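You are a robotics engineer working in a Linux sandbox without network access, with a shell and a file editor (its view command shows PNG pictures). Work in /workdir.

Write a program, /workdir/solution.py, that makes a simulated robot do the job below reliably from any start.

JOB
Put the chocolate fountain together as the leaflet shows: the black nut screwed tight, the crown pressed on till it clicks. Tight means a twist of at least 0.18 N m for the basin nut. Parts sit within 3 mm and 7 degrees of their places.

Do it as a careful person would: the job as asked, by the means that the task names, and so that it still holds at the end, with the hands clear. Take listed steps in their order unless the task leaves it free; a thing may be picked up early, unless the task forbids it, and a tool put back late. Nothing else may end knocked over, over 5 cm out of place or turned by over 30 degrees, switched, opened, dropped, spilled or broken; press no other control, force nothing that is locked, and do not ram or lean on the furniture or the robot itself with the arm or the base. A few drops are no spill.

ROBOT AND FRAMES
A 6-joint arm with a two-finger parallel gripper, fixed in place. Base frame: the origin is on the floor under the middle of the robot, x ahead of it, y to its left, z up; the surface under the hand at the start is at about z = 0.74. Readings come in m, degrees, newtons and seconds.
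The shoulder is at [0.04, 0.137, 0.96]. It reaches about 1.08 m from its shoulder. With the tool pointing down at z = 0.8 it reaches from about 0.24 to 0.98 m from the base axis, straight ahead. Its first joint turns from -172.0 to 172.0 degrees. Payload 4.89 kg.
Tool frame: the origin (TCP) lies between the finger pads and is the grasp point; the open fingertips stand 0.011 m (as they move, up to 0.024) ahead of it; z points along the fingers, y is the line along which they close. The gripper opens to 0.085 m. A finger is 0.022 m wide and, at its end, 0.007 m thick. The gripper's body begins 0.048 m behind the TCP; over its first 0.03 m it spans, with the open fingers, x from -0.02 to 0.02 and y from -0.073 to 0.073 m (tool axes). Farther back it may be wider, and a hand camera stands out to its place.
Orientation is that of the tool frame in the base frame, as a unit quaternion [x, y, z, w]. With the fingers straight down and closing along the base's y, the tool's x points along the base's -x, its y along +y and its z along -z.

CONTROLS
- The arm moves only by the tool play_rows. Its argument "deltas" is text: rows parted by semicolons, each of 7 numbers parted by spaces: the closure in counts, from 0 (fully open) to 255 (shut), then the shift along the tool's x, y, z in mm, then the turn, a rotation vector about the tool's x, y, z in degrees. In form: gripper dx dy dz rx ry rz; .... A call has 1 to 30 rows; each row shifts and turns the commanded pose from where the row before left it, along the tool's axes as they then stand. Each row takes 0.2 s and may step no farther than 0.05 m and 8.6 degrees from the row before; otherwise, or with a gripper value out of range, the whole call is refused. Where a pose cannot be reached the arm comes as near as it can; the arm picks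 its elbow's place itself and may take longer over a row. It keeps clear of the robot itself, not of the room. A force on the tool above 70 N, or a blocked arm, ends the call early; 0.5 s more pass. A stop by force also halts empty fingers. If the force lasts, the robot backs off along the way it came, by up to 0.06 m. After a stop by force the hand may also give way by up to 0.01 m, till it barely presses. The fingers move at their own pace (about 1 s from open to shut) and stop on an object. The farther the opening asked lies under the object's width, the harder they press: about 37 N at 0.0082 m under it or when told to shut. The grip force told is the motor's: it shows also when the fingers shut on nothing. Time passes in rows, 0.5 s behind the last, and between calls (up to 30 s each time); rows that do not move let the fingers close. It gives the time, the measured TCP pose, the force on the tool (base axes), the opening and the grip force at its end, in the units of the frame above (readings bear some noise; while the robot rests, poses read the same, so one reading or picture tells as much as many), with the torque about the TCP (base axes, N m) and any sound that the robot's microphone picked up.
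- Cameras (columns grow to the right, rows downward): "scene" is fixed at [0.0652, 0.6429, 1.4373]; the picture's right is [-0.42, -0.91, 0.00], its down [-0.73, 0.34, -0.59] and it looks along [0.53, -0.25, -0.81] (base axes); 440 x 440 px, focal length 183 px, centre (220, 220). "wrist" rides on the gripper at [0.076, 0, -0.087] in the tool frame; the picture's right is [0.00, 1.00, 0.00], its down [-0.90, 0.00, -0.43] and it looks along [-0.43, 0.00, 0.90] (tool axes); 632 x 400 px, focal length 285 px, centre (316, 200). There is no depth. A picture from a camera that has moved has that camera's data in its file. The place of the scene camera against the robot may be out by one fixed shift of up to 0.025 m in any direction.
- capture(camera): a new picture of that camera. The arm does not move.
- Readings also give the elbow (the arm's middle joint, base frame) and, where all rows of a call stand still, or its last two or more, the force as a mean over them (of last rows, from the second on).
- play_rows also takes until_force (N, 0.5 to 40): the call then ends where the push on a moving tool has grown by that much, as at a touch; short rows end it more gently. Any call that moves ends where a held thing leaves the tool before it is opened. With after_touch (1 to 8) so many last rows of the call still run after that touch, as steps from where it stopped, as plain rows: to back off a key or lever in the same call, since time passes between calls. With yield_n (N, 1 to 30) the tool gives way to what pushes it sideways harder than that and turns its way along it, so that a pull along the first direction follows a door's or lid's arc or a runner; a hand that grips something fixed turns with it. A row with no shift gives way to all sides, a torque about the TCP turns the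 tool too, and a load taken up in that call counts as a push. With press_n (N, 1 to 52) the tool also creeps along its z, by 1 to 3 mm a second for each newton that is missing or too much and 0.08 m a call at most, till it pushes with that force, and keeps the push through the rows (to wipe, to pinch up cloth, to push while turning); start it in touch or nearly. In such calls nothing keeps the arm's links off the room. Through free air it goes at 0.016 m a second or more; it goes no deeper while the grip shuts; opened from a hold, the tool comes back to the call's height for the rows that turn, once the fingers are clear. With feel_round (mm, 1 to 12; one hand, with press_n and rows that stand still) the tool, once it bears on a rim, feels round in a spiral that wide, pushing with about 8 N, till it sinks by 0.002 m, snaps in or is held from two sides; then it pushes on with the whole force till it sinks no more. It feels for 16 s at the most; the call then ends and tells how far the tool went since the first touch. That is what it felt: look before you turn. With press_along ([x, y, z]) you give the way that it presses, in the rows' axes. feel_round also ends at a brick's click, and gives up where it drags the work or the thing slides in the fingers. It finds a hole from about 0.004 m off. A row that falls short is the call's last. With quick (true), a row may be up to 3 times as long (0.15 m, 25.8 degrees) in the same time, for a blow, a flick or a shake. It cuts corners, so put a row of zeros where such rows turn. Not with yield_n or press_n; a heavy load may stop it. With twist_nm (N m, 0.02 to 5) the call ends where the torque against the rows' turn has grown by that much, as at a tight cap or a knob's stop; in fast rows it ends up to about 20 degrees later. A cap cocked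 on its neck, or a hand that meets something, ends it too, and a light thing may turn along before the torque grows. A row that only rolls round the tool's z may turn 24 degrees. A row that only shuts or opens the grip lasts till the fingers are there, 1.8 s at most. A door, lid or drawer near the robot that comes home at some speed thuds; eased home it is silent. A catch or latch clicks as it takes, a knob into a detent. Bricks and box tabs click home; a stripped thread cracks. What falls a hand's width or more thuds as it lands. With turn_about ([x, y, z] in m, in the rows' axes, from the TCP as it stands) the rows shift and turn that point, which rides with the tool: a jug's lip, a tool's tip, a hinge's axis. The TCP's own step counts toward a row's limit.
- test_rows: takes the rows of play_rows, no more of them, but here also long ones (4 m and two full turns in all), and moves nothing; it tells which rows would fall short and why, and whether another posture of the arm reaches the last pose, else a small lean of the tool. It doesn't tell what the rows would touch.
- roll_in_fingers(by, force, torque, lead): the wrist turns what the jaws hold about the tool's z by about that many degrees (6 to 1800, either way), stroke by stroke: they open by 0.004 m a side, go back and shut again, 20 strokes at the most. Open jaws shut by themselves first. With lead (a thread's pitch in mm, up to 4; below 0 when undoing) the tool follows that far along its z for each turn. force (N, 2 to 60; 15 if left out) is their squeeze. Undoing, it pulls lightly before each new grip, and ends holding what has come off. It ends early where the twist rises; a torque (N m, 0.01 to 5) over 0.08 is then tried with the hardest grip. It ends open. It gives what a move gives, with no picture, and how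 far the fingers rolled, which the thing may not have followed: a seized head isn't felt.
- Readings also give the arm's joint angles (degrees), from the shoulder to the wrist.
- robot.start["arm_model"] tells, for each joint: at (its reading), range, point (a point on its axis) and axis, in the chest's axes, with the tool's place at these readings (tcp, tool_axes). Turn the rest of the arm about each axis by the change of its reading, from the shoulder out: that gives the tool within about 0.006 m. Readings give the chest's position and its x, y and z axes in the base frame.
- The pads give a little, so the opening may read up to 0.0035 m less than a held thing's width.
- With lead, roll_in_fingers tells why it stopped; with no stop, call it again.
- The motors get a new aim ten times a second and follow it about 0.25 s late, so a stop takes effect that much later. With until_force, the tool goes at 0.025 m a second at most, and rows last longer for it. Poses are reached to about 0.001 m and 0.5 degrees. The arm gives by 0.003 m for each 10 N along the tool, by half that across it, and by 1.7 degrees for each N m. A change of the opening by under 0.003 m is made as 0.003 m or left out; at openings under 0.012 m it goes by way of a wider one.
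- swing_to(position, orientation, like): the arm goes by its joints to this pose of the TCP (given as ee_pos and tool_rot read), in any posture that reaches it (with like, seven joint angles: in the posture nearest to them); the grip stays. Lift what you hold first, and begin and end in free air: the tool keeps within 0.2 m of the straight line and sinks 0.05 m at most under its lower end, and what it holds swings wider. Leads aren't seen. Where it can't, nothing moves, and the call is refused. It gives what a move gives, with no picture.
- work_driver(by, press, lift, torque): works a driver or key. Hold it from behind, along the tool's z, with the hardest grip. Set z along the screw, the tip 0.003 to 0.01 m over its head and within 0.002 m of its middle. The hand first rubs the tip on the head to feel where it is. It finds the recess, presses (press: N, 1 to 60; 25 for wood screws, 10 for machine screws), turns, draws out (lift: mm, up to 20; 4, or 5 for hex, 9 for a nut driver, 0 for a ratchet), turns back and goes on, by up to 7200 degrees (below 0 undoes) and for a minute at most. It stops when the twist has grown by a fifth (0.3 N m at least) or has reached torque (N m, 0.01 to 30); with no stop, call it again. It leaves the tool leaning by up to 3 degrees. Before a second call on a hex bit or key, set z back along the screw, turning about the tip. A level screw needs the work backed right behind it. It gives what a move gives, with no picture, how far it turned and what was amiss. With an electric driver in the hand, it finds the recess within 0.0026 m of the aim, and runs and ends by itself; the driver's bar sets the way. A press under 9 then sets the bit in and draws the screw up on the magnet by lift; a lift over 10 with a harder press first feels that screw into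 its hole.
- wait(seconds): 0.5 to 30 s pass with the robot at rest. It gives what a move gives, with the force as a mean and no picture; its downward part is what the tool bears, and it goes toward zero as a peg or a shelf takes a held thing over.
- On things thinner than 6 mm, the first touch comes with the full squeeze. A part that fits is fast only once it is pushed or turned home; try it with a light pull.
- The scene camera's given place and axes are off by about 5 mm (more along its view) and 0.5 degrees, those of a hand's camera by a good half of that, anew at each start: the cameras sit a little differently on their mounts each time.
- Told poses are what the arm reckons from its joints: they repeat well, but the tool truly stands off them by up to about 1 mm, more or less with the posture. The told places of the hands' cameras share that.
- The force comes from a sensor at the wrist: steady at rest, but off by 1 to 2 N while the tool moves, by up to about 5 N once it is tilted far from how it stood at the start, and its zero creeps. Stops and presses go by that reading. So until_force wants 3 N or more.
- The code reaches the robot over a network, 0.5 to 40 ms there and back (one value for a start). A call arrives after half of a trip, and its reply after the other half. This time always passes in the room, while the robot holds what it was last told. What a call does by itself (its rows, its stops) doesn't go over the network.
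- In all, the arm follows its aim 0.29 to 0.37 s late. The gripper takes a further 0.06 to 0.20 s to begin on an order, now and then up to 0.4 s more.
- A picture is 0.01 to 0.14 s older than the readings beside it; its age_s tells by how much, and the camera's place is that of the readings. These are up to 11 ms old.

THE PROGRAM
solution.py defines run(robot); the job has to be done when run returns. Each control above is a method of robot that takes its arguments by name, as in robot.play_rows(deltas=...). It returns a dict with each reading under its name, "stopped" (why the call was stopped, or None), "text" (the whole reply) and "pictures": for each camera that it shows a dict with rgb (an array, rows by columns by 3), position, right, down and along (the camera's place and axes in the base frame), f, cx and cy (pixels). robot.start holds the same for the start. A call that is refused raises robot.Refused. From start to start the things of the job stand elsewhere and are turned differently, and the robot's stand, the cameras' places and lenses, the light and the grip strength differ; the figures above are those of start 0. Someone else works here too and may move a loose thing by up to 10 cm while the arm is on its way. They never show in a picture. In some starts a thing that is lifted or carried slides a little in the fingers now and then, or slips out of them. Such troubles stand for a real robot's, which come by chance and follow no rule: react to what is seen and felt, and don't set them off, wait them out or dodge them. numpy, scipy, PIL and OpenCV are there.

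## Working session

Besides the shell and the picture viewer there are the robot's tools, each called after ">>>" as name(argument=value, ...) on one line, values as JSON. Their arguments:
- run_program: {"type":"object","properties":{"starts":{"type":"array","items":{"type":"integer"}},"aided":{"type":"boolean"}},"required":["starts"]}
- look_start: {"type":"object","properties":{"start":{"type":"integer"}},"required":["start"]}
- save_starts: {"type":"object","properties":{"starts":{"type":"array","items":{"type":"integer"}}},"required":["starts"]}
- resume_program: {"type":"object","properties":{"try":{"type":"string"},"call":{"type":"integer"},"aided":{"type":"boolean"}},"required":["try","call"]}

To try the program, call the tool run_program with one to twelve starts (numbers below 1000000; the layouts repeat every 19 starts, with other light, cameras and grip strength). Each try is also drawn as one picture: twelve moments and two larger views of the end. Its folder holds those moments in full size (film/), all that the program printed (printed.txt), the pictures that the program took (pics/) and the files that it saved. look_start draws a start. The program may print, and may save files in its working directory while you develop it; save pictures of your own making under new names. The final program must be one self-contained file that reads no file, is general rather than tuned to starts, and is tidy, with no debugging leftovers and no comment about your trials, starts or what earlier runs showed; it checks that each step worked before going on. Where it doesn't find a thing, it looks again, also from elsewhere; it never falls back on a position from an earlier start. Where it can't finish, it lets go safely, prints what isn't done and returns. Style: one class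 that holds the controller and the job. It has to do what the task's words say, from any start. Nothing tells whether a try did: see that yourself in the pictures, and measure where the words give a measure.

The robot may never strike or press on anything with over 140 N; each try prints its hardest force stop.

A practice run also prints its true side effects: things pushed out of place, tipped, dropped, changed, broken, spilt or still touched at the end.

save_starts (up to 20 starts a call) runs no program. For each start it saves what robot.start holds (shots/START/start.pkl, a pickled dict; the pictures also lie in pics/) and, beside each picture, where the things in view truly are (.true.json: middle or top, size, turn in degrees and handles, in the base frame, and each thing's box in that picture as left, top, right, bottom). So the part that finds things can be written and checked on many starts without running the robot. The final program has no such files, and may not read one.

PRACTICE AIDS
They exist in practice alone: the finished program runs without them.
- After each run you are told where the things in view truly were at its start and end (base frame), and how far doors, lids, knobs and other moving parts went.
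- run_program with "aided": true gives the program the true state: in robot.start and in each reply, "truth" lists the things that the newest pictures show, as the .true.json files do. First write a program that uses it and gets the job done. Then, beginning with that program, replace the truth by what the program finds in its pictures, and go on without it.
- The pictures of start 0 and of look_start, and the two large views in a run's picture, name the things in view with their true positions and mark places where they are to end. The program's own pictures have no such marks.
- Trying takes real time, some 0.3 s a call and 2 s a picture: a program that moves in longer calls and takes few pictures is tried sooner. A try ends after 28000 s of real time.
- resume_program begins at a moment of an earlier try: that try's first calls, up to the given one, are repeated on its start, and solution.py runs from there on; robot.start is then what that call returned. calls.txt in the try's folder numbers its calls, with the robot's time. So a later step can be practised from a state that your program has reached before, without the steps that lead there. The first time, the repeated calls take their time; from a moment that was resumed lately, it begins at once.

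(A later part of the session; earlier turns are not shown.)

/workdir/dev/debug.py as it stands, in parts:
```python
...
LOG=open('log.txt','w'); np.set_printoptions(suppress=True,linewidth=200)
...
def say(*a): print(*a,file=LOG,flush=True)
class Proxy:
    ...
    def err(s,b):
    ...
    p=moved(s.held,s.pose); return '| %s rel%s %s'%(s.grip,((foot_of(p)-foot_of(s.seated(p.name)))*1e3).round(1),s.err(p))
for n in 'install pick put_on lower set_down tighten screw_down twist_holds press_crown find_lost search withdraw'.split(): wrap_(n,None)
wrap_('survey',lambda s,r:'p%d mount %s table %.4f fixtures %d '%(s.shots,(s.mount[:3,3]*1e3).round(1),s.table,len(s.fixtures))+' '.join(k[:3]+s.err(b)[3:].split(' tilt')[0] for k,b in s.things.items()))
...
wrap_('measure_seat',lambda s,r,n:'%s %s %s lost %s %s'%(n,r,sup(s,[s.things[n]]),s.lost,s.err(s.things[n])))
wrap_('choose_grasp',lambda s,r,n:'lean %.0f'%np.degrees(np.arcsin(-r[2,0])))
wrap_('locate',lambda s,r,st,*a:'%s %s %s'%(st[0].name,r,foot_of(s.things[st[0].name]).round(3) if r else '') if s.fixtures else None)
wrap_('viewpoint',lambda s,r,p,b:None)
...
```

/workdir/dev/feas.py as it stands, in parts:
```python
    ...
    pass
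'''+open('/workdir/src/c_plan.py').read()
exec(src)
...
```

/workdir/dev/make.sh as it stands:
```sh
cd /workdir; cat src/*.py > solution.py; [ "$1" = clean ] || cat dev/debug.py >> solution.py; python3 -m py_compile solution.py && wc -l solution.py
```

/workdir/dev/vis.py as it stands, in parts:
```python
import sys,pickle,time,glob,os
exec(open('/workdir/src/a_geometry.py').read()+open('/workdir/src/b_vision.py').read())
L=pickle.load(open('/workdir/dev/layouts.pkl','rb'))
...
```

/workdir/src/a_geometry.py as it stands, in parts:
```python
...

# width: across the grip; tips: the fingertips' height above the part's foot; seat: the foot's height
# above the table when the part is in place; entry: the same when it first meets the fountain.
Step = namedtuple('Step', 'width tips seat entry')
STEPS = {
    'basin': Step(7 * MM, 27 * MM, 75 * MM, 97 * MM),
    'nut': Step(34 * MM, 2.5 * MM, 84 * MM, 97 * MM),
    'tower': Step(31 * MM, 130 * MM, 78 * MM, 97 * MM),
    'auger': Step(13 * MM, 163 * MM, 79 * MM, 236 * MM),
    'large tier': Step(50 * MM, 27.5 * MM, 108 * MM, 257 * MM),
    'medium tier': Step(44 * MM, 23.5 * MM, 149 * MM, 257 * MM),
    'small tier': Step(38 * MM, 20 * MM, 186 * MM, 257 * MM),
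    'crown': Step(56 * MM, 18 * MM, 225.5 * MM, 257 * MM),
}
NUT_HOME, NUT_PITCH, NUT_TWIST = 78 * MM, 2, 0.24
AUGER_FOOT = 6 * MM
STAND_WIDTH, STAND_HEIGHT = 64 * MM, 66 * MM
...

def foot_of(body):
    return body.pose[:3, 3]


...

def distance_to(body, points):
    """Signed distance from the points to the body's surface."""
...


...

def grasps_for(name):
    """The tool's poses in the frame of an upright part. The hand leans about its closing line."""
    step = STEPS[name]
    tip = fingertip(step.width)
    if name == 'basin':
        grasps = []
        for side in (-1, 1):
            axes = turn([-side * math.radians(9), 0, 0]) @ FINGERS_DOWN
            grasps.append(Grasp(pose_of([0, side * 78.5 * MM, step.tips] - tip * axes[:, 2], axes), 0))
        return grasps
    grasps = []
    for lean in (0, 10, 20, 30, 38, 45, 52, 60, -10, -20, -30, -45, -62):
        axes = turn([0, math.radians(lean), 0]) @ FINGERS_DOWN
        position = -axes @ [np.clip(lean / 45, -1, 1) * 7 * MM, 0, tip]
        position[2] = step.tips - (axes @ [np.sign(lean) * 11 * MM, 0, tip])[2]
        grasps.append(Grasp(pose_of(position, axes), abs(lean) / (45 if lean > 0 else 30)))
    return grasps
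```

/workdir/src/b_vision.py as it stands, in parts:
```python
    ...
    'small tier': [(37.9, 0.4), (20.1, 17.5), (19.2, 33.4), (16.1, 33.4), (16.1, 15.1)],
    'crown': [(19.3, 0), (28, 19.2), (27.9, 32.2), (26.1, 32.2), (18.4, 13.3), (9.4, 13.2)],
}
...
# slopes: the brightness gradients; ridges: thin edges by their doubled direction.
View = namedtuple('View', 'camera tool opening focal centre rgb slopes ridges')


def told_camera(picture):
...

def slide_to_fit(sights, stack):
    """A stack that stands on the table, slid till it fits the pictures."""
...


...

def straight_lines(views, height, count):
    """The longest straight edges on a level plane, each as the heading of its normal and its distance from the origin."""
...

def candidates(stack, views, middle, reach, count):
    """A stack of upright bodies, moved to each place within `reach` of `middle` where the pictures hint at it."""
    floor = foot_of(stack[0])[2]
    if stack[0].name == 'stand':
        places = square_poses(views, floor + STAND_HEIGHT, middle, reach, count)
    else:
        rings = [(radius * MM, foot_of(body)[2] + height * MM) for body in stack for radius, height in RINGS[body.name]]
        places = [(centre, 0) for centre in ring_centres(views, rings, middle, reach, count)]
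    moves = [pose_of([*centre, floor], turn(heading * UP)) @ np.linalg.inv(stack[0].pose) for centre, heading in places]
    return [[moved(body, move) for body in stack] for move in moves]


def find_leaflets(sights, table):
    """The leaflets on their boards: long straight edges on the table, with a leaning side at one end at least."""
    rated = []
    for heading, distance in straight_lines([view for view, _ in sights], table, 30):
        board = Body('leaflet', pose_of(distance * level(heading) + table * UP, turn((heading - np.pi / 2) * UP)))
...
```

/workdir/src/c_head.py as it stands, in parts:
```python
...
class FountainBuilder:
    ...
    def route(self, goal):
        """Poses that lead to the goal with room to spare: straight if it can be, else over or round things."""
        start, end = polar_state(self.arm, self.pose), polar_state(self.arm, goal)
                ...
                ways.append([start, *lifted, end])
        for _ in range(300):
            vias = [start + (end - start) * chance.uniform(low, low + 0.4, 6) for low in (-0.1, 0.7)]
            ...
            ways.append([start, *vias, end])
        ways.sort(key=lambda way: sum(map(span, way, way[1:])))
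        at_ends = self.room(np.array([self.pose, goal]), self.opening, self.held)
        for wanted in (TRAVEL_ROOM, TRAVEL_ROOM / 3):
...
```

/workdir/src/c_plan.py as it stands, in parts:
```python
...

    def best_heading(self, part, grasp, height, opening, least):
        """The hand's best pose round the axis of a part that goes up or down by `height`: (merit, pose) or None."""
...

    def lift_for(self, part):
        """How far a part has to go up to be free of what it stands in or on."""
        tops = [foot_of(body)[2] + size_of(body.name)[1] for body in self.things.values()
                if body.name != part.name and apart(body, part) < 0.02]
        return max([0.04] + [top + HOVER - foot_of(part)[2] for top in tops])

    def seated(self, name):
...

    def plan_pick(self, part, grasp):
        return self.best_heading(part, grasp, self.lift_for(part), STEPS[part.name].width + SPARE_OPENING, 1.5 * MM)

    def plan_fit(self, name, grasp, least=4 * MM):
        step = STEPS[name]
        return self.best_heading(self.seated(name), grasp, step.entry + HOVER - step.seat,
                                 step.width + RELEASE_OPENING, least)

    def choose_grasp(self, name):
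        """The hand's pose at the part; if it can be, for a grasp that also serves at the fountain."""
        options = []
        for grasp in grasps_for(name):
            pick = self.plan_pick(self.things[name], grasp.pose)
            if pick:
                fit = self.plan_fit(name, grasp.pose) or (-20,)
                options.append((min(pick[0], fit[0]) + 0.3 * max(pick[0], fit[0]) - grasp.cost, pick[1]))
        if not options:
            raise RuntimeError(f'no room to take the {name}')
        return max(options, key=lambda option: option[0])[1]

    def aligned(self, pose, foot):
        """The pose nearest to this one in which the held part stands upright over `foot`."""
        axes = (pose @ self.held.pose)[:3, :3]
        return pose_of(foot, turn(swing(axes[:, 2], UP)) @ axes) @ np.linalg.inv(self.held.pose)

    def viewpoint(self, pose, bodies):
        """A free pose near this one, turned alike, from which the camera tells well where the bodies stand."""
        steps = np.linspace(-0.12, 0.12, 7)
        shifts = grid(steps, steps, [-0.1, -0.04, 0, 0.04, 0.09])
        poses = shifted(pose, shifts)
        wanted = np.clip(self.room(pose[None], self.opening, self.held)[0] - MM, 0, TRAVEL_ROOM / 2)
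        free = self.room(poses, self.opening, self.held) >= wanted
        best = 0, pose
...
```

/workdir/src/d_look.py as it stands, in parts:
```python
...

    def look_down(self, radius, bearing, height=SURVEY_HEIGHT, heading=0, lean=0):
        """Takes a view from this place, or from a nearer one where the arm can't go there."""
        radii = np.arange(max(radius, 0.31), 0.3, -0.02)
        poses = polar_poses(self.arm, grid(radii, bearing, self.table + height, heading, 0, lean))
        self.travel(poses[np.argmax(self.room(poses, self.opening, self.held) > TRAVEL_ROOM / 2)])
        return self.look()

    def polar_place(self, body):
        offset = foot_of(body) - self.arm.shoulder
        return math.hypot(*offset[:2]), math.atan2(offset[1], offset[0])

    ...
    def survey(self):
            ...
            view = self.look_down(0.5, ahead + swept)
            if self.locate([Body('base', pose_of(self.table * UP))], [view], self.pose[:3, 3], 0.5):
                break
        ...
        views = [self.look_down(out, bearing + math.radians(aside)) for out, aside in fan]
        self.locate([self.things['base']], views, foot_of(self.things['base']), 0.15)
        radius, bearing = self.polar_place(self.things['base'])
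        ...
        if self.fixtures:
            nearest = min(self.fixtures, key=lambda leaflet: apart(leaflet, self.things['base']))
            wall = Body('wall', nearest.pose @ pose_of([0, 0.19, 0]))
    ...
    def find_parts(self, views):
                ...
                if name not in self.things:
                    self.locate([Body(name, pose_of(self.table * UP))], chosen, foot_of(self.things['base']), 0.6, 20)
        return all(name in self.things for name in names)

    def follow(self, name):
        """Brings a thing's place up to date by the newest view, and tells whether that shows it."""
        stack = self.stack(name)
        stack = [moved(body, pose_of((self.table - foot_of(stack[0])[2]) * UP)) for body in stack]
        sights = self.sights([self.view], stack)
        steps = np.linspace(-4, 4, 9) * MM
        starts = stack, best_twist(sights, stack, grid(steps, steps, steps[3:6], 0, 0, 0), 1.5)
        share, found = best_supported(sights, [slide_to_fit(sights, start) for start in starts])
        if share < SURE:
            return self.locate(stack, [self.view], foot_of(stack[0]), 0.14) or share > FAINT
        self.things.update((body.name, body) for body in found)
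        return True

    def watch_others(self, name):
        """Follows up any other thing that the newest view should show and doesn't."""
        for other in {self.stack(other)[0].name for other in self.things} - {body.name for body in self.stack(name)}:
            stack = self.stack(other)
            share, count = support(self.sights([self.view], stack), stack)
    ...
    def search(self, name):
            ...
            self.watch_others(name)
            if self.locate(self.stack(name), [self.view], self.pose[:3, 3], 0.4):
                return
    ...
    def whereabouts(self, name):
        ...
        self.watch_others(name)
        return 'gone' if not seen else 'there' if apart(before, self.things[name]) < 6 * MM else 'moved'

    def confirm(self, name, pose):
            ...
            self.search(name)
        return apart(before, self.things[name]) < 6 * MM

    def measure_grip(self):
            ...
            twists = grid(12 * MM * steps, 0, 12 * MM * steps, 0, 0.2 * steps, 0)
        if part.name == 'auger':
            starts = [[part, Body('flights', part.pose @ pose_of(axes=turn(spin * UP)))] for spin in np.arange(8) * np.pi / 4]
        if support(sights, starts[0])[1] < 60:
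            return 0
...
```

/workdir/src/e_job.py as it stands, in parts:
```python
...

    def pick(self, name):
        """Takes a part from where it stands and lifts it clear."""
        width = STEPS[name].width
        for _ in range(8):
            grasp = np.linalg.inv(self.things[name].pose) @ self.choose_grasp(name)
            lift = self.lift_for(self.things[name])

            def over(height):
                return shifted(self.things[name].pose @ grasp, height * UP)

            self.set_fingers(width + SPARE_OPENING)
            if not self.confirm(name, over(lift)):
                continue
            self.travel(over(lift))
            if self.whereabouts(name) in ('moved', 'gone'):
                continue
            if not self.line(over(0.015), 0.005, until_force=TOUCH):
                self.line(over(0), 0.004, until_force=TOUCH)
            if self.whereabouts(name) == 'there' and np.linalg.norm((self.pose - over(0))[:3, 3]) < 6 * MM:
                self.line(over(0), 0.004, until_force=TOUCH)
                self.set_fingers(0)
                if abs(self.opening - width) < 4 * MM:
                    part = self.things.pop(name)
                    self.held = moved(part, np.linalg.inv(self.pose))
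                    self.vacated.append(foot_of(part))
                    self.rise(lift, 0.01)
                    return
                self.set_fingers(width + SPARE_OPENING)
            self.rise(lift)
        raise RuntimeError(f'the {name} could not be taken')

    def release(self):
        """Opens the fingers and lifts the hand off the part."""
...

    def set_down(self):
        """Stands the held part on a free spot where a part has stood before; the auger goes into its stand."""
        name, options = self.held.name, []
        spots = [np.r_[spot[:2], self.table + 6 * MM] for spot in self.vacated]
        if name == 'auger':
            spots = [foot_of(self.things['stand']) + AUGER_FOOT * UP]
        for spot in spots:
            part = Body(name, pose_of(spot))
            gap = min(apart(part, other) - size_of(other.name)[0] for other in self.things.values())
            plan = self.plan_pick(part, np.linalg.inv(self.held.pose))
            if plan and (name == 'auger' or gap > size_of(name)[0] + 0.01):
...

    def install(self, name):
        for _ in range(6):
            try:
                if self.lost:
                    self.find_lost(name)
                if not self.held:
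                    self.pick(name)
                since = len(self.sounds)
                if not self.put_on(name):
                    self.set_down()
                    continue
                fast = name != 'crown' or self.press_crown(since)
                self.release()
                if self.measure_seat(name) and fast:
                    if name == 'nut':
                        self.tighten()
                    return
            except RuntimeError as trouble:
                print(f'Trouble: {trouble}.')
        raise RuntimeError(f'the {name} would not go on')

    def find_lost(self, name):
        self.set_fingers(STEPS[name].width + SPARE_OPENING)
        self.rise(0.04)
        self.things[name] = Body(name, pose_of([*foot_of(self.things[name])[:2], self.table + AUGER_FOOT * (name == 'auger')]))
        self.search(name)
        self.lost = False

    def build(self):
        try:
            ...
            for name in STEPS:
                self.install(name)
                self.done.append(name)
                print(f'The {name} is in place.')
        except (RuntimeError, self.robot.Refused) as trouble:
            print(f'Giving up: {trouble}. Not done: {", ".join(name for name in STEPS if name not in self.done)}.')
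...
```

View /workdir/dev/m.png

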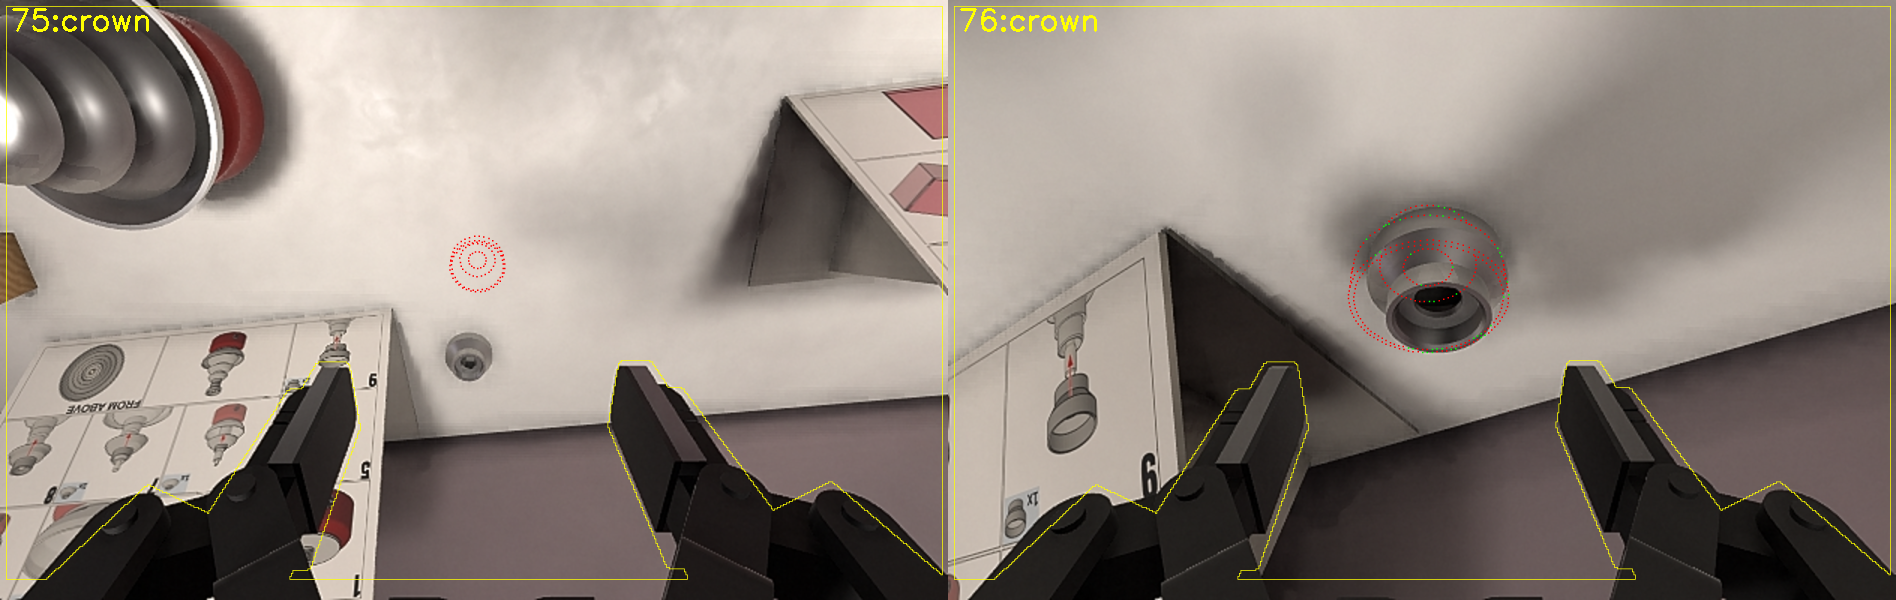

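```bash
cd /workdir && export OMP_NUM_THREADS=1 && cp -r src src_v1 && cat > dev/sub.py <<'E'
def sub(f,a,b,c=1):
    f='/workdir/'+f; s=open(f).read(); assert s.count(a)>=1,(f,a); open(f,'w').write(s.replace(a,b,c))
def redef(f,name,new):
    """replace a def (function or method) by new text"""
    import re
    f='/workdir/'+f; L=open(f).read().split('\n')
    i=next(k for k,l in enumerate(L) if re.match(r'\s*def '+name+r'\(',l)); ind=len(L[i])-len(L[i].lstrip())
    j=i+1
    while j<len(L) and (not L[j].strip() or len(L[j])-len(L[j].lstrip())>ind): j+=1
    while not L[j-1].strip(): j-=1
    if not new:
        while j<len(L)-1 and not L[j].strip(): j+=1
    open(f,'w').write('\n'.join(L[:i]+(new.strip('\n').split('\n') if new else [])+L[j:]))
E
python3 - <<'E'
exec(open('/workdir/dev/sub.py').read())
G='src/a_geometry.py'; V='src/b_vision.py'
s=open(G).read(); i=s.index('# width: across'); j=s.index('NUT_HOME,')
open(G,'w').write(s[:i]+'''# width: across the grip; tips: the fingertips' height above the part's foot; seat: the foot's height
# above the table when the part is in place; entry: the same when it first meets the fountain;
# rests: the tilts, in degrees, at which it can come to rest on the table.
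Step = namedtuple('Step', 'width tips seat entry rests')
STEPS = {
    'basin': Step(7 * MM, 27 * MM, 75 * MM, 97 * MM, (0, 180)),
    'nut': Step(34 * MM, 2 * MM, 84 * MM, 97 * MM, (0, 90)),
    'tower': Step(31 * MM, 126 * MM, 78 * MM, 97 * MM, (0, 95)),
    'auger': Step(13 * MM, 160 * MM, 79 * MM, 236 * MM, (90,)),
    'large tier': Step(50 * MM, 27.5 * MM, 108 * MM, 257 * MM, (0, 133, 180)),
    'medium tier': Step(44 * MM, 23 * MM, 149 * MM, 257 * MM, (0, 127, 180)),
    'small tier': Step(38 * MM, 19.5 * MM, 186 * MM, 257 * MM, (0, 119, 180)),
    'crown': Step(56 * MM, 7 * MM, 225.5 * MM, 257 * MM, (0, 65, 90, 180)),
}
'''+s[j:])
redef(G,'apart','')
sub(G,'''def distance_to(body, points):''','''def on_axis(body, height):
    return foot_of(body) + height * body.pose[:3, 2]


def middle_of(body):
    return on_axis(body, size_of(body.name)[1] / 2)


def apart(a, b):
    """The level distance between two bodies' middles."""
    return math.hypot(*(middle_of(a) - middle_of(b))[:2])


def astray(a, b):
    """How far the ends of a body's axis lie apart in two of its poses."""
    return max(np.linalg.norm(on_axis(a, height) - on_axis(b, height)) for height in (0, size_of(a.name)[1]))


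def bottom_of(body):
    radius, height = np.array(OUTLINES[body.name]).T * MM
    return foot_of(body)[2] + (height * body.pose[2, 2] - radius * math.hypot(*body.pose[:2, 2])).min()


def at_rest(name, rotvec, spot):
    """The part, turned so, with its middle over the spot and its lowest point at the spot's height."""
    part = Body(name, pose_of(axes=turn(rotvec)))
    return moved(part, pose_of(spot - np.r_[middle_of(part)[:2], bottom_of(part)]))


def distance_to(body, points):''')
sub(G,'''def foot_of(body):''','''def headings(count):
    """Poses that turn about z in so many even steps."""
    return pose_of(axes=turn(np.arange(count)[:, None] * 2 * np.pi / count * UP))


def foot_of(body):''')
redef(G,'grasps_for','''
def grasps_for(name):
    """The tool's poses in the frame of a part. The hand leans about its closing line."""
    step = STEPS[name]
    tip = fingertip(step.width)

    def from_above(lean, tips):
        axes = turn([0, math.radians(lean), 0]) @ FINGERS_DOWN
        position = -axes @ [np.clip(lean / 45, -1, 1) * 7 * MM, 0, tip]
        position[2] = tips - (axes @ [np.sign(lean) * 11 * MM, 0, tip])[2]
        return pose_of(position, axes)

    if name == 'basin':
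        leaning = [turn([-side * math.radians(9), 0, 0]) @ FINGERS_DOWN for side in (-1, 1)]
        return [Grasp(pose_of([0, side * 78.5 * MM, step.tips] - tip * axes[:, 2], axes), 0)
                for side, axes in zip((-1, 1), leaning)]
    grasps = [Grasp(from_above(lean, step.tips), abs(lean) / (45 if lean > 0 else 30))
              for lean in (0, 10, 20, 30, 38, 45, 52, 60, -10, -20, -30, -45, -62)]
    if name == 'crown':
        upside_down = pose_of(size_of(name)[1] * UP, FINGERS_DOWN)
        grasps += [Grasp(upside_down @ from_above(lean, 1.5 * MM), (180 - abs(lean)) / 10)
                   for lean in (-70, -62, -52, 52, -40, 40)]
    return grasps
''')
sub(V,"""    'crown': [(19.3, 0), (28, 19.2), (27.9, 32.2), (26.1, 32.2), (18.4, 13.3), (9.4, 13.2)],""","""    'crown': [(19.3, 0), (16, 0), (28, 19.2), (27.9, 32.2), (26.1, 32.2), (18.4, 13.3), (9.4, 13.2)],""")
redef(V,'slide_to_fit','''
def with_flights(sights, bodies):
    """The bodies and, where the auger is among them, its flights, turned as suits the pictures best."""
    options = [[*bodies, Body('flights', pose)] for body in bodies if body.name == 'auger'
               for pose in body.pose @ headings(10)]
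    return best_supported(sights, options)[1] or bodies


def slide_to_fit(sights, stack, reach=0):
    """A stack that rests on something level, slid till it fits the pictures, and how well it then does.

    With a `reach`, all places that near are tried first.
    """
    frame, turnable = pose_of(middle_of(stack[0])), stack[0].name == 'stand' or 10 < tilt_of(stack[0]) < 170
    bodies = with_flights(sights, stack)
    if reach:
        steps = np.linspace(-1, 1, 9)
        twists = grid(reach * steps, reach * steps, MM * np.arange(-1, 2), 0, 0, 0.1 * steps if turnable else 0)
        bodies = best_twist(sights, bodies, twists, 1.5, frame)
    bodies = refine(sights, bodies, [4 * MM, 4 * MM, 0.3 * MM, 0, 0, 0.1 * turnable], frame)
    share, count = support(sights, [body for body in bodies if body.name != 'stand'] or bodies)
    return Fit(share, count, bodies[:len(stack)])
''')
sub(V,"View = namedtuple('View', 'camera tool opening focal centre rgb slopes ridges')\n","View = namedtuple('View', 'camera tool opening focal centre rgb slopes ridges')\nFit = namedtuple('Fit', 'share count bodies')\n")
sub(V,"def straight_lines(",'''def outline_poses(views, body, middle, reach, count):
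    """The likeliest places of a body's middle and turns about the upright, by the votes of all edge pixels."""
    cell, turns, layer = 3 * MM, 72, 8 * MM
    bins = int(2 * reach / cell)
    corner, centre = middle[:2] - reach, middle_of(body)
    above = views[0]._replace(camera=pose_of(centre + 0.4 * UP, FINGERS_DOWN))
    shapes = [body] + [Body('flights', body.pose)] * (body.name == 'auger')
    points, tangents = map(np.concatenate, zip(*(edges_of(shape, above, 3) for shape in shapes)))
    shown = in_sight(points, above.camera[:3, 3], [body]) & (np.abs(tangents[:, 2]) < 0.8)
    layers = np.round((points[:, 2] - centre[2]) / layer)
    votes = np.zeros(turns * bins * bins)
    for view in views:
        for index in np.unique(layers[shown]):
            chosen = shown & (layers == index)
            arms, ways = (points[chosen] - centre) @ [1, 1j, 0], tangents[chosen] @ [1, 1j, 0]
            spots, steps, weights = edges_on_plane(view, points[chosen, 2].mean())
            for side in (-1, 1):
                angles = np.angle(side * (steps @ [1, 1j])[:, None] / ways)
                cells = (((spots - corner) @ [1, 1j])[:, None] - np.exp(1j * angles) * arms) / cell
                inside = (np.minimum(cells.real, cells.imag) >= 0) & (np.maximum(cells.real, cells.imag) < bins)
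                flat = (np.round(angles / (2 * np.pi) * turns) % turns * bins + cells.real // 1) * bins + cells.imag // 1
                votes += np.bincount(flat[inside].astype(int), (weights[:, None] * inside)[inside], len(votes))
    votes = votes.reshape(turns, bins, bins).astype(np.float32)
    votes = ndimage.gaussian_filter(votes, 0.8, mode='wrap') - ndimage.uniform_filter(votes, 9, mode='wrap')
    return [(corner + (top[1:] + 0.5) * cell, top[0] * 2 * np.pi / turns) for top in peaks_of(votes, count)]


def straight_lines(''')
redef(V,'candidates','''
def candidates(stack, views, middle, reach, count):
    """A stack of bodies, slid to each place within `reach` of `middle` where the pictures hint at it."""
    lowest = stack[0]
    if lowest.name == 'stand':
        stack = [moved(body, pose_of(axes=lowest.pose[:3, :3].T)) for body in stack]
        places = square_poses(views, foot_of(lowest)[2] + STAND_HEIGHT, middle, reach, count)
    elif 10 < tilt_of(lowest) < 170:
        places = outline_poses(views, lowest, middle, reach, count)
    else:
        rings = [(radius * MM, on_axis(body, height * MM)[2]) for body in stack for radius, height in RINGS[body.name]]
        places = [(centre, 0) for centre in ring_centres(views, rings, middle, reach, count)]
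    back = pose_of(-middle_of(stack[0]) * [1, 1, 0])
    return [[moved(body, pose_of([*centre, 0], turn(heading * UP)) @ back) for body in stack]
            for centre, heading in places]
''')
E
grep -n "headings" src/b_vision.py | head
```

```text
259:               for pose in body.pose @ headings(10)]
324:    """The likeliest places and headings of the stand's top, by the votes of all edge pixels."""
325:    cell, headings = 3 * MM, 48
328:    votes = np.zeros(headings * bins * bins)
333:            heading = np.round(np.arctan2(ahead[:, 1], ahead[:, 0]) / (2 * np.pi) * headings).astype(int) % headings
339:    votes = ndimage.gaussian_filter(votes.reshape(headings, bins, bins).astype(np.float32), 0.8, mode='wrap')
341:    return [(corner + (top + 0.5) * cell, total[:, top[0], top[1]].argmax() * 2 * np.pi / headings)
375:    cell, bins, headings = 4 * MM, 400, np.radians(np.arange(360))
376:    votes = np.zeros((len(headings), bins))
377:    for tally, normal in zip(votes, level(headings)[:, :2]):
```

```bash
cd /workdir && export OMP_NUM_THREADS=1 && python3 - <<'E'
exec(open('/workdir/dev/sub.py').read())
G='src/a_geometry.py'; V='src/b_vision.py'; H='src/c_head.py'; P='src/c_plan.py'; K='src/d_look.py'; J='src/e_job.py'
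sub(G,"def headings(count):","def spins(count):"); sub(V,"headings(10)","spins(10)")
# ---- planning
redef(P,'stack','''
    def coaxial(self, part):
        """The other things that stand on the same axis as this upright part."""
        return [body for body in self.things.values()
                if body.name != part.name and apart(body, part) < 0.02 and max(tilt_of(body), tilt_of(part)) < 30]

    def stack(self, name):
        """The thing with all that stands on its axis, the lowest first."""
        return sorted([self.things[name], *self.coaxial(self.things[name])], key=lambda body: foot_of(body)[2])
''')
redef(P,'best_heading','''
    def best_pose(self, part, poses, height, opening, least, held=None):
        """The best of these poses of the hand at a part that goes up or down by `height`: (merit, pose) or None."""
        fingered = [part.name] + [body.name for body in self.coaxial(part)]
        rises = np.linspace(0, height, int(height / 0.03) + 2)[:, None] * UP
        room = self.room(shifted(poses[:, None], rises), opening, held, fingered, without=[part.name]).min(1)
        joints = np.nan_to_num(solve_arm(self.arm, poses)[0])
        strain = np.abs(joints[:, 5]) / 4 + 0.3 * np.abs(joints[:, 4] - np.pi / 2) + np.maximum(joints[:, 2] - 2.3, 0)
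        merit = np.minimum(room / 0.004, 2 + np.minimum(room, 0.025) / 0.012) - strain
        best = np.argmax(np.where(room > least, merit, -np.inf))
        return (merit[best], poses[best]) if room[best] > least else None
''')
redef(P,'lift_for','''
    def lift_for(self, part):
        """How far a part has to go up to be free of what it stands in or on."""
        tops = [on_axis(body, size_of(body.name)[1])[2] for body in self.coaxial(part)]
        return max([0.04] + [top + HOVER - foot_of(part)[2] for top in tops])
''')
redef(P,'plan_pick','''
    def plan_pick(self, part, grasp):
        poses = part.pose @ spins(48) @ grasp
        if 10 < tilt_of(part) < 170:
            side = np.cross(part.pose[:3, 2], UP) @ part.pose[:3, :3]
            poses = part.pose @ pose_of(axes=turn(math.atan2(side[1], side[0]) * UP)) @ spins(4)[1::2] @ spins(48)[[-1, 0, 1], None] @ grasp
        return self.best_pose(part, poses.reshape(-1, 4, 4), self.lift_for(part), STEPS[part.name].width + SPARE_OPENING, 1.5 * MM)
''')
redef(P,'plan_fit','''
    def plan_fit(self, name, grasp, least=4 * MM):
        step, part = STEPS[name], self.seated(name)
        return self.best_pose(part, part.pose @ spins(48) @ grasp, step.entry + HOVER - step.seat,
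                              step.width + RELEASE_OPENING, least)

    def plan_set_down(self):
        """The hand's pose that leaves the held part just over a free spot, as upright as it can be."""
        name, step = self.held.name, STEPS[self.held.name]
        grasp = np.linalg.inv(self.held.pose)
        radius, height = size_of(name)
        places = [*self.vacated, foot_of(self.things['base'])]
        spots = [np.r_[(a + b)[:2] / 2, self.table + 4 * MM] for i, a in enumerate(self.vacated) for b in places[i:]]
        choices = [[at_rest(name, side * math.radians(tilt) * unit(grasp[:3, 1] * [1, 1, 0]), spot)
                    for spot in spots for side in {-1 if tilt else 1, 1}]
                   for tilt in (step.rests if height > 3 * radius else (0, 20, 35, 48, 57, 65, 90))]
        if name == 'auger':
            choices.insert(0, [Body(name, pose_of(foot_of(self.things['stand']) + AUGER_FOOT * UP))])
        for parts in choices:
            plans = []
            for part in parts:
                if [body.name for body in self.coaxial(part)] in ([], ['stand'] * (name == 'auger')):
                    middle = pose_of(middle_of(part))
                    poses = middle @ spins(24) @ np.linalg.inv(middle) @ part.pose @ grasp
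                    plans.append(self.best_pose(part, poses, self.lift_for(part), step.width + SPARE_OPENING, 4 * MM, self.held))
            if any(plans):
                return max(filter(None, plans), key=lambda plan: plan[0] - 4 * abs(polar_state(self.arm, plan[1])[0] - 0.65))[1]
        raise RuntimeError(f'no place to set the {name} down')
''')
# ---- routes
sub(H,"""        for _ in range(300):""","""        for share, rise in grid((0.4, 0.55, 0.7, 0.85), (0, 0.03, 0.06)):
            via = start + share * (end - start)
            via[2] = start[2] + rise
            ways.append([start, np.r_[start[:2], via[2], start[3:]], via, end])
        for _ in range(300):""")
sub(H,"""        ways.sort(key=lambda way: sum(map(span, way, way[1:])))
""","""
        def cost(a, b):
            drop = (a[2] + b[2]) / 2 - self.table if self.held else 0
            return span(a, b) + 10 * drop * math.hypot(b[0] - a[0], a[0] * (b[1] - a[1]))

        ways.sort(key=lambda way: sum(map(cost, way, way[1:])))
""")
sub(H,'''straight if it can be, else over or round things."""''','''short, and low where a part is carried."""''')
# ---- looking
redef(K,'look_down','''
    def look_down(self, radius, bearing, height=SURVEY_HEIGHT, heading=0, lean=0):
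        """Takes a view from this place, or from the nearest one on the same bearing where the arm has room."""
        radii = radius + np.array(sorted(np.arange(-15, 16), key=abs)) * 0.02
        poses = polar_poses(self.arm, grid(radii, bearing, self.table + height, heading, 0, lean))
        free = self.room(poses, self.opening, self.held) > TRAVEL_ROOM / 2
        if free.any():
            self.travel(poses[np.argmax(free)])
        return self.look()
''')
redef(K,'locate','''
    def guesses(self, name):
        """The ways in which a thing may stand or lie, each as a stack."""
        if name not in STEPS or name in self.done:
            return [self.stack(name)]
        guesses = [[at_rest(name, [0, math.radians(tilt), 0], self.table * UP)] for tilt in STEPS[name].rests]
        if name == 'auger':
            stand = self.things['stand']
            guesses.append([stand, Body(name, pose_of(foot_of(stand) + AUGER_FOOT * UP))])
        return guesses

    def locate(self, guesses, views, middle, reach, count=8):
        """Looks for each of the stacks in the views, and takes note of the one that fits best, if any does."""
        fits = []
        for stack in guesses:
            sights = self.sights(views, stack)
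            for found in candidates(stack, views, middle, reach, count):
                if self.has_place(found):
                    fits.append(slide_to_fit(sights, found, 5 * MM * (10 < tilt_of(found[0]) < 170)))
        best = max((fit for fit in fits if fit.count > 40), default=Fit(0, 0, []), key=lambda fit: fit.share)
        if best.share > SURE:
            self.things.update((body.name, body) for body in best.bodies)
        return best.share > SURE

    def has_place(self, stack):
        """Whether nothing else is known to be where the stack is."""
        names, radius = [body.name for body in stack], size_of(stack[0].name)[0]
        return (all(apart(stack[0], other) > 0.7 * (radius + size_of(other.name)[0])
                    for other in self.things.values() if other.name not in names)
                and all(distance_to(fixture, middle_of(stack[0])) > 0 for fixture in self.fixtures))
''')
sub(K,"self.locate([Body('base', pose_of(self.table * UP))], [view]","self.locate([[Body('base', pose_of(self.table * UP))]], [view]")
sub(K,"self.locate([self.things['base']], views,","self.locate([[self.things['base']]], views,")
sub(K,"self.locate([Body(name, pose_of(self.table * UP))], chosen,","self.locate([[Body(name, pose_of(self.table * UP))]], chosen,")
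sub(K,"key=lambda leaflet: apart(leaflet, self.things['base']))","key=lambda leaflet: distance_to(leaflet, foot_of(self.things['base'])))")
redef(K,'follow','''
    def follow(self, name):
        """Brings a thing's place up to date by the newest view, and tells whether that shows it."""
        stack = self.stack(name)
        if abs(bottom_of(stack[0]) - self.table) < 4 * MM:
            stack = [moved(body, pose_of((self.table - bottom_of(stack[0])) * UP)) for body in stack]
        sights = self.sights([self.view], stack)
        fit = max((slide_to_fit(sights, stack, reach) for reach in (0, 4 * MM)), key=lambda fit: fit.share)
        if fit.share < SURE:
            return self.locate(self.guesses(name), [self.view], middle_of(stack[0]), 0.14) or fit.share > FAINT
        self.things.update((body.name, body) for body in fit.bodies)
        return True
''')
sub(K,"""        for other in {self.stack(other)[0].name for other in self.things} - {body.name for body in self.stack(name)}:
""","""        for other in sorted({self.stack(other)[-1].name for other in self.things} - {self.stack(name)[-1].name}):
""")
sub(K,"if self.locate(self.stack(name), [self.view], self.pose[:3, 3], 0.4):","if self.locate(self.guesses(name), [self.view], self.pose[:3, 3], 0.35):")
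sub(K,"'there' if apart(before, self.things[name]) < 6 * MM","'there' if astray(before, self.things[name]) < 6 * MM")
sub(K,"return apart(before, self.things[name]) < 6 * MM","return astray(before, self.things[name]) < 6 * MM")
sub(K,"""        if part.name == 'auger':
            starts = [[part, Body('flights', part.pose @ pose_of(axes=turn(spin * UP)))] for spin in np.arange(8) * np.pi / 4]
""","""        if part.name == 'auger':
            starts = [[part, Body('flights', pose)] for pose in part.pose @ spins(8)]
""")
# ---- job
redef(J,'pick','''
    def pick(self, name):
        """Takes a part from where it is and lifts it clear."""
        step = STEPS[name]
        for _ in range(6):
            grasp = shifted(self.choose_grasp(name), -on_axis(self.things[name], step.tips))
            lift = self.lift_for(self.things[name])

            def over(height):
                return shifted(grasp, on_axis(self.things[name], step.tips) + height * UP)

            self.set_fingers(step.width + SPARE_OPENING)
            if not self.confirm(name, over(lift)):
                continue
            self.travel(over(lift))
            if self.whereabouts(name) in ('moved', 'gone'):
                continue
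            if not self.line(over(0.015), 0.005, until_force=TOUCH):
                self.line(over(0), 0.004, until_force=TOUCH)
            if self.whereabouts(name) == 'there' and np.linalg.norm((self.pose - over(0))[:3, 3]) < 6 * MM:
                self.line(over(0), 0.004, until_force=TOUCH)
                self.set_fingers(0)
                if abs(self.opening - step.width) < 4 * MM:
                    part = self.things.pop(name)
                    self.held = moved(part, np.linalg.inv(self.pose))
                    self.vacated.append(middle_of(part))
                    self.rise(lift, 0.01)
                    return
                self.set_fingers(step.width + SPARE_OPENING)
            self.rise(lift)
        raise RuntimeError(f'the {name} could not be taken')
''')
redef(J,'set_down','''
    def set_down(self):
        """Puts the held part down again, to be taken anew."""
        pose = self.plan_set_down()
        part = moved(self.held, pose)
        self.travel(shifted(pose, self.lift_for(part) * UP))
        self.line(shifted(pose, -8 * MM * UP), 0.004, until_force=TOUCH)
        self.release()
        self.lost = tilt_of(part) > 5
''')
redef(J,'install','''
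    def install(self, name):
        for _ in range(14):
            try:
                if self.lost:
                    self.find_lost(name)
                if not self.held:
                    self.pick(name)
                since = len(self.sounds)
                if not self.put_on(name):
                    self.set_down()
                    continue
                fast = name != 'crown' or self.press_crown(since)
                self.release()
                if self.measure_seat(name) and fast:
                    return
            except RuntimeError as trouble:
                print(f'Trouble: {trouble}.')
        raise RuntimeError(f'the {name} would not go on')
''')
redef(J,'find_lost','''
    def find_lost(self, name):
        self.set_fingers(STEPS[name].width + SPARE_OPENING)
        self.rise(0.04)
        self.things[name] = moved(self.things[name], pose_of((self.table - bottom_of(self.things[name])) * UP))
        self.search(name)
        self.lost = False
''')
sub(J,"""                self.install(name)
""","""                self.install(name)
                if name == 'nut':
                    self.tighten()
""")
sub('dev/debug.py',"""wrap_('locate',lambda s,r,st,*a:'%s %s %s'%(st[0].name,r,foot_of(s.things[st[0].name]).round(3) if r else '') if s.fixtures else None)""","""wrap_('locate',lambda s,r,g,*a:'p%d %s %s %s'%(s.shots,g[-1][-1].name,r,s.err(s.things[g[-1][-1].name]) if r else '') if s.fixtures else None)""")
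sub('dev/debug.py',"'lean %.0f'%np.degrees(np.arcsin(-r[2,0]))","'lean %.0f'%np.degrees(np.arctan2(-r[:3,0]@s.things[n].pose[:3,2],-r[:3,2]@s.things[n].pose[:3,2]))")
E
sed -n '/def plan_pick/,/def plan_fit/p' src/c_plan.py
```

```text
    def plan_pick(self, part, grasp):
        poses = part.pose @ spins(48) @ grasp
        if 10 < tilt_of(part) < 170:
            side = np.cross(part.pose[:3, 2], UP) @ part.pose[:3, :3]
            poses = part.pose @ pose_of(axes=turn(math.atan2(side[1], side[0]) * UP)) @ spins(4)[1::2] @ spins(48)[[-1, 0, 1], None] @ grasp
        return self.best_pose(part, poses.reshape(-1, 4, 4), self.lift_for(part), STEPS[part.name].width + SPARE_OPENING, 1.5 * MM)

    def plan_fit(self, name, grasp, least=4 * MM):
```

```bash
cd /workdir && export OMP_NUM_THREADS=1 && python3 - <<'E'
exec(open('/workdir/dev/sub.py').read())
P='src/c_plan.py'
redef(P,'plan_pick','''
    def plan_pick(self, part, grasp):
        return self.best_pose(part, part.pose @ spins(48) @ grasp, self.lift_for(part),
                              STEPS[part.name].width + SPARE_OPENING, 1.5 * MM)
''')
sub(P,"np.minimum(room, 0.025) / 0.012) - strain\n","np.minimum(room, 0.025) / 0.012) - strain - 8 * np.abs(poses[:, 2, 1])\n")
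E
cat > dev/drops.py <<'E'


FORCE={'nut':(50,90),'tower':(15,40),'auger':(0,10),'small tier':(30,70),'crown':(50,100)}
class Drop(Dbg):
    forced=()
    def put_on(s,name):
        if name in FORCE and name not in s.forced:
            s.forced+=(name,); R=np.random.default_rng(int(s.mount[0,3]*1e7)+len(s.forced)); part=moved(s.held,s.pose)
            for k in range(3000):
                way=unit((foot_of(s.things['base'])-foot_of(part))*[1,1,0])
                spot=np.r_[middle_of(part)[:2],s.table+R.uniform(.02,.05)+.06*(name=='auger')]+way*R.uniform(0,.1)+R.normal(0,.015,3)*[1,1,0]
                t=math.radians(R.uniform(*FORCE[name]))*(1-k/4000)
                p=at_rest(name,t*level(R.uniform(0,7)),spot); pose=p.pose@spins(24)[R.integers(24)]@np.linalg.inv(s.held.pose)
                if s.room(pose[None],s.opening,s.held)[0]>.012 and np.linalg.norm(Rotation.from_matrix(pose[:3,:3]@s.pose[:3,:3].T).as_rotvec())<2: break
            s.travel(pose); part=moved(s.held,s.pose); s.held=None; s.set_fingers(STEPS[name].width+.02); s.play([s.pose]*5)
            s.things[name]=part; s.lost=True; say('FORCED DROP',name,'tilt %.0f'%tilt_of(part),'c%d'%s.robot.n)
            raise RuntimeError('forced '+name)
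        return super().put_on(name)
def run(robot):
    b=Drop(Proxy(robot))
    try: b.build()
    except Exception: traceback.print_exc(file=LOG); LOG.flush(); raise
    say('END c%d t%.0f'%(b.robot.n,b.reading['clock']),b.done)
E
cat > dev/make.sh <<'E'
cd /workdir; cat src/*.py > solution.py; [ "$1" = clean ] || cat dev/debug.py >> solution.py; [ "$1" = drops ] && cat dev/drops.py >> solution.py; python3 -m py_compile solution.py && wc -l solution.py
E
cat > dev/off.py <<'E'
import sys,pickle,time,glob,os
exec(''.join(open(f).read() for f in sorted(glob.glob('/workdir/src/*.py'))))
np.set_printoptions(suppress=True,precision=3,linewidth=200)
def state(run,n):
    d=pickle.load(open(f'/workdir/runs/{run}/p{int(n):03d}.pkl','rb'))
    b=FountainBuilder.__new__(FountainBuilder)
    b.arm=read_arm(pickle.load(open('/workdir/shots/%d/start.pkl'%(int(run.split('start')[1])%19),'rb')))
    b.mount,b.table,b.pose,b.opening,b.done,b.nut_down,b.vacated=(d[k] for k in 'mount table pose opening done nut_down vacated'.split())
    b.things={k:Body(k,p) for k,p in d['things'].items()}; b.fixtures=[Body(*f) for f in d['fixtures']]
    b.held=d['held'] and Body(*d['held']); b.view=make_view(d['pic'],b.pose,b.opening,b.mount); b.T=d['T']; b.lost=False
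    return b
def err(b,name):
    p=b.things[name]; t=b.T[name]; return 'err %s tilt %.0f/%s'%(((middle_of(p)-t['centre'])*1e3).round(1),tilt_of(p),t['tilt'])
E
python3 - <<'E'
exec(open('/workdir/dev/off.py').read())
for n in (75,76):
    b=state('018_start16',n); t=time.time()
    print(b.locate(b.guesses('crown'),[b.view],b.pose[:3,3],.35),err(b,'crown'),support(b.sights([b.view],[b.things['crown']]),[b.things['crown']]),time.time()-t)
t=time.time(); g=b.choose_grasp('crown'); print(g,time.time()-t)
part=b.things.pop('crown'); b.held=moved(part,np.linalg.inv(g)); b.pose=shifted(g,.04*UP); b.opening=.056
t=time.time(); p=b.plan_set_down(); print(p,tilt_of(moved(b.held,p)),time.time()-t); print(len(b.route(shifted(p,.04*UP))),time.time()-t)
for n in (38,39,40):
    b=state('018_start16',n); t=time.time()
    if 'auger' in b.things: print(slide_to_fit(b.sights([b.view],b.stack('auger')),b.stack('auger'))[:2],b.follow('auger'),err(b,'auger'),time.time()-t)
E
```

```text
True err [-0.1  0.1  0.5] tilt 180/180 (np.float64(0.6370806116016806), 102) 1.625171184539795
True err [-0.3 -1.2  0.5] tilt 180/180 (np.float64(0.7200142867067252), 254) 1.6518487930297852
[[ 0.434  0.383  0.816  0.156]
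 [ 0.18  -0.924  0.338  0.952]
 [ 0.883  0.    -0.469  0.761]
 [ 0.     0.     0.     1.   ]] 0.045265913009643555
[[-0.23  -0.924  0.306  0.256]
 [-0.556  0.383  0.738  0.635]
 [-0.799 -0.    -0.602  0.78 ]
 [ 0.     0.     0.     1.   ]] 65.00000000000003 2.1640398502349854
34 2.2809996604919434
(np.float64(0.5027767145954288), 141) True err [ 0.2 -0.1 -0.9] tilt 0/0 0.38469433784484863
(np.float64(0.6032940254358091), 191) True err [-0.1 -0.4 -0.2] tilt 0/0 0.3806331157684326
```

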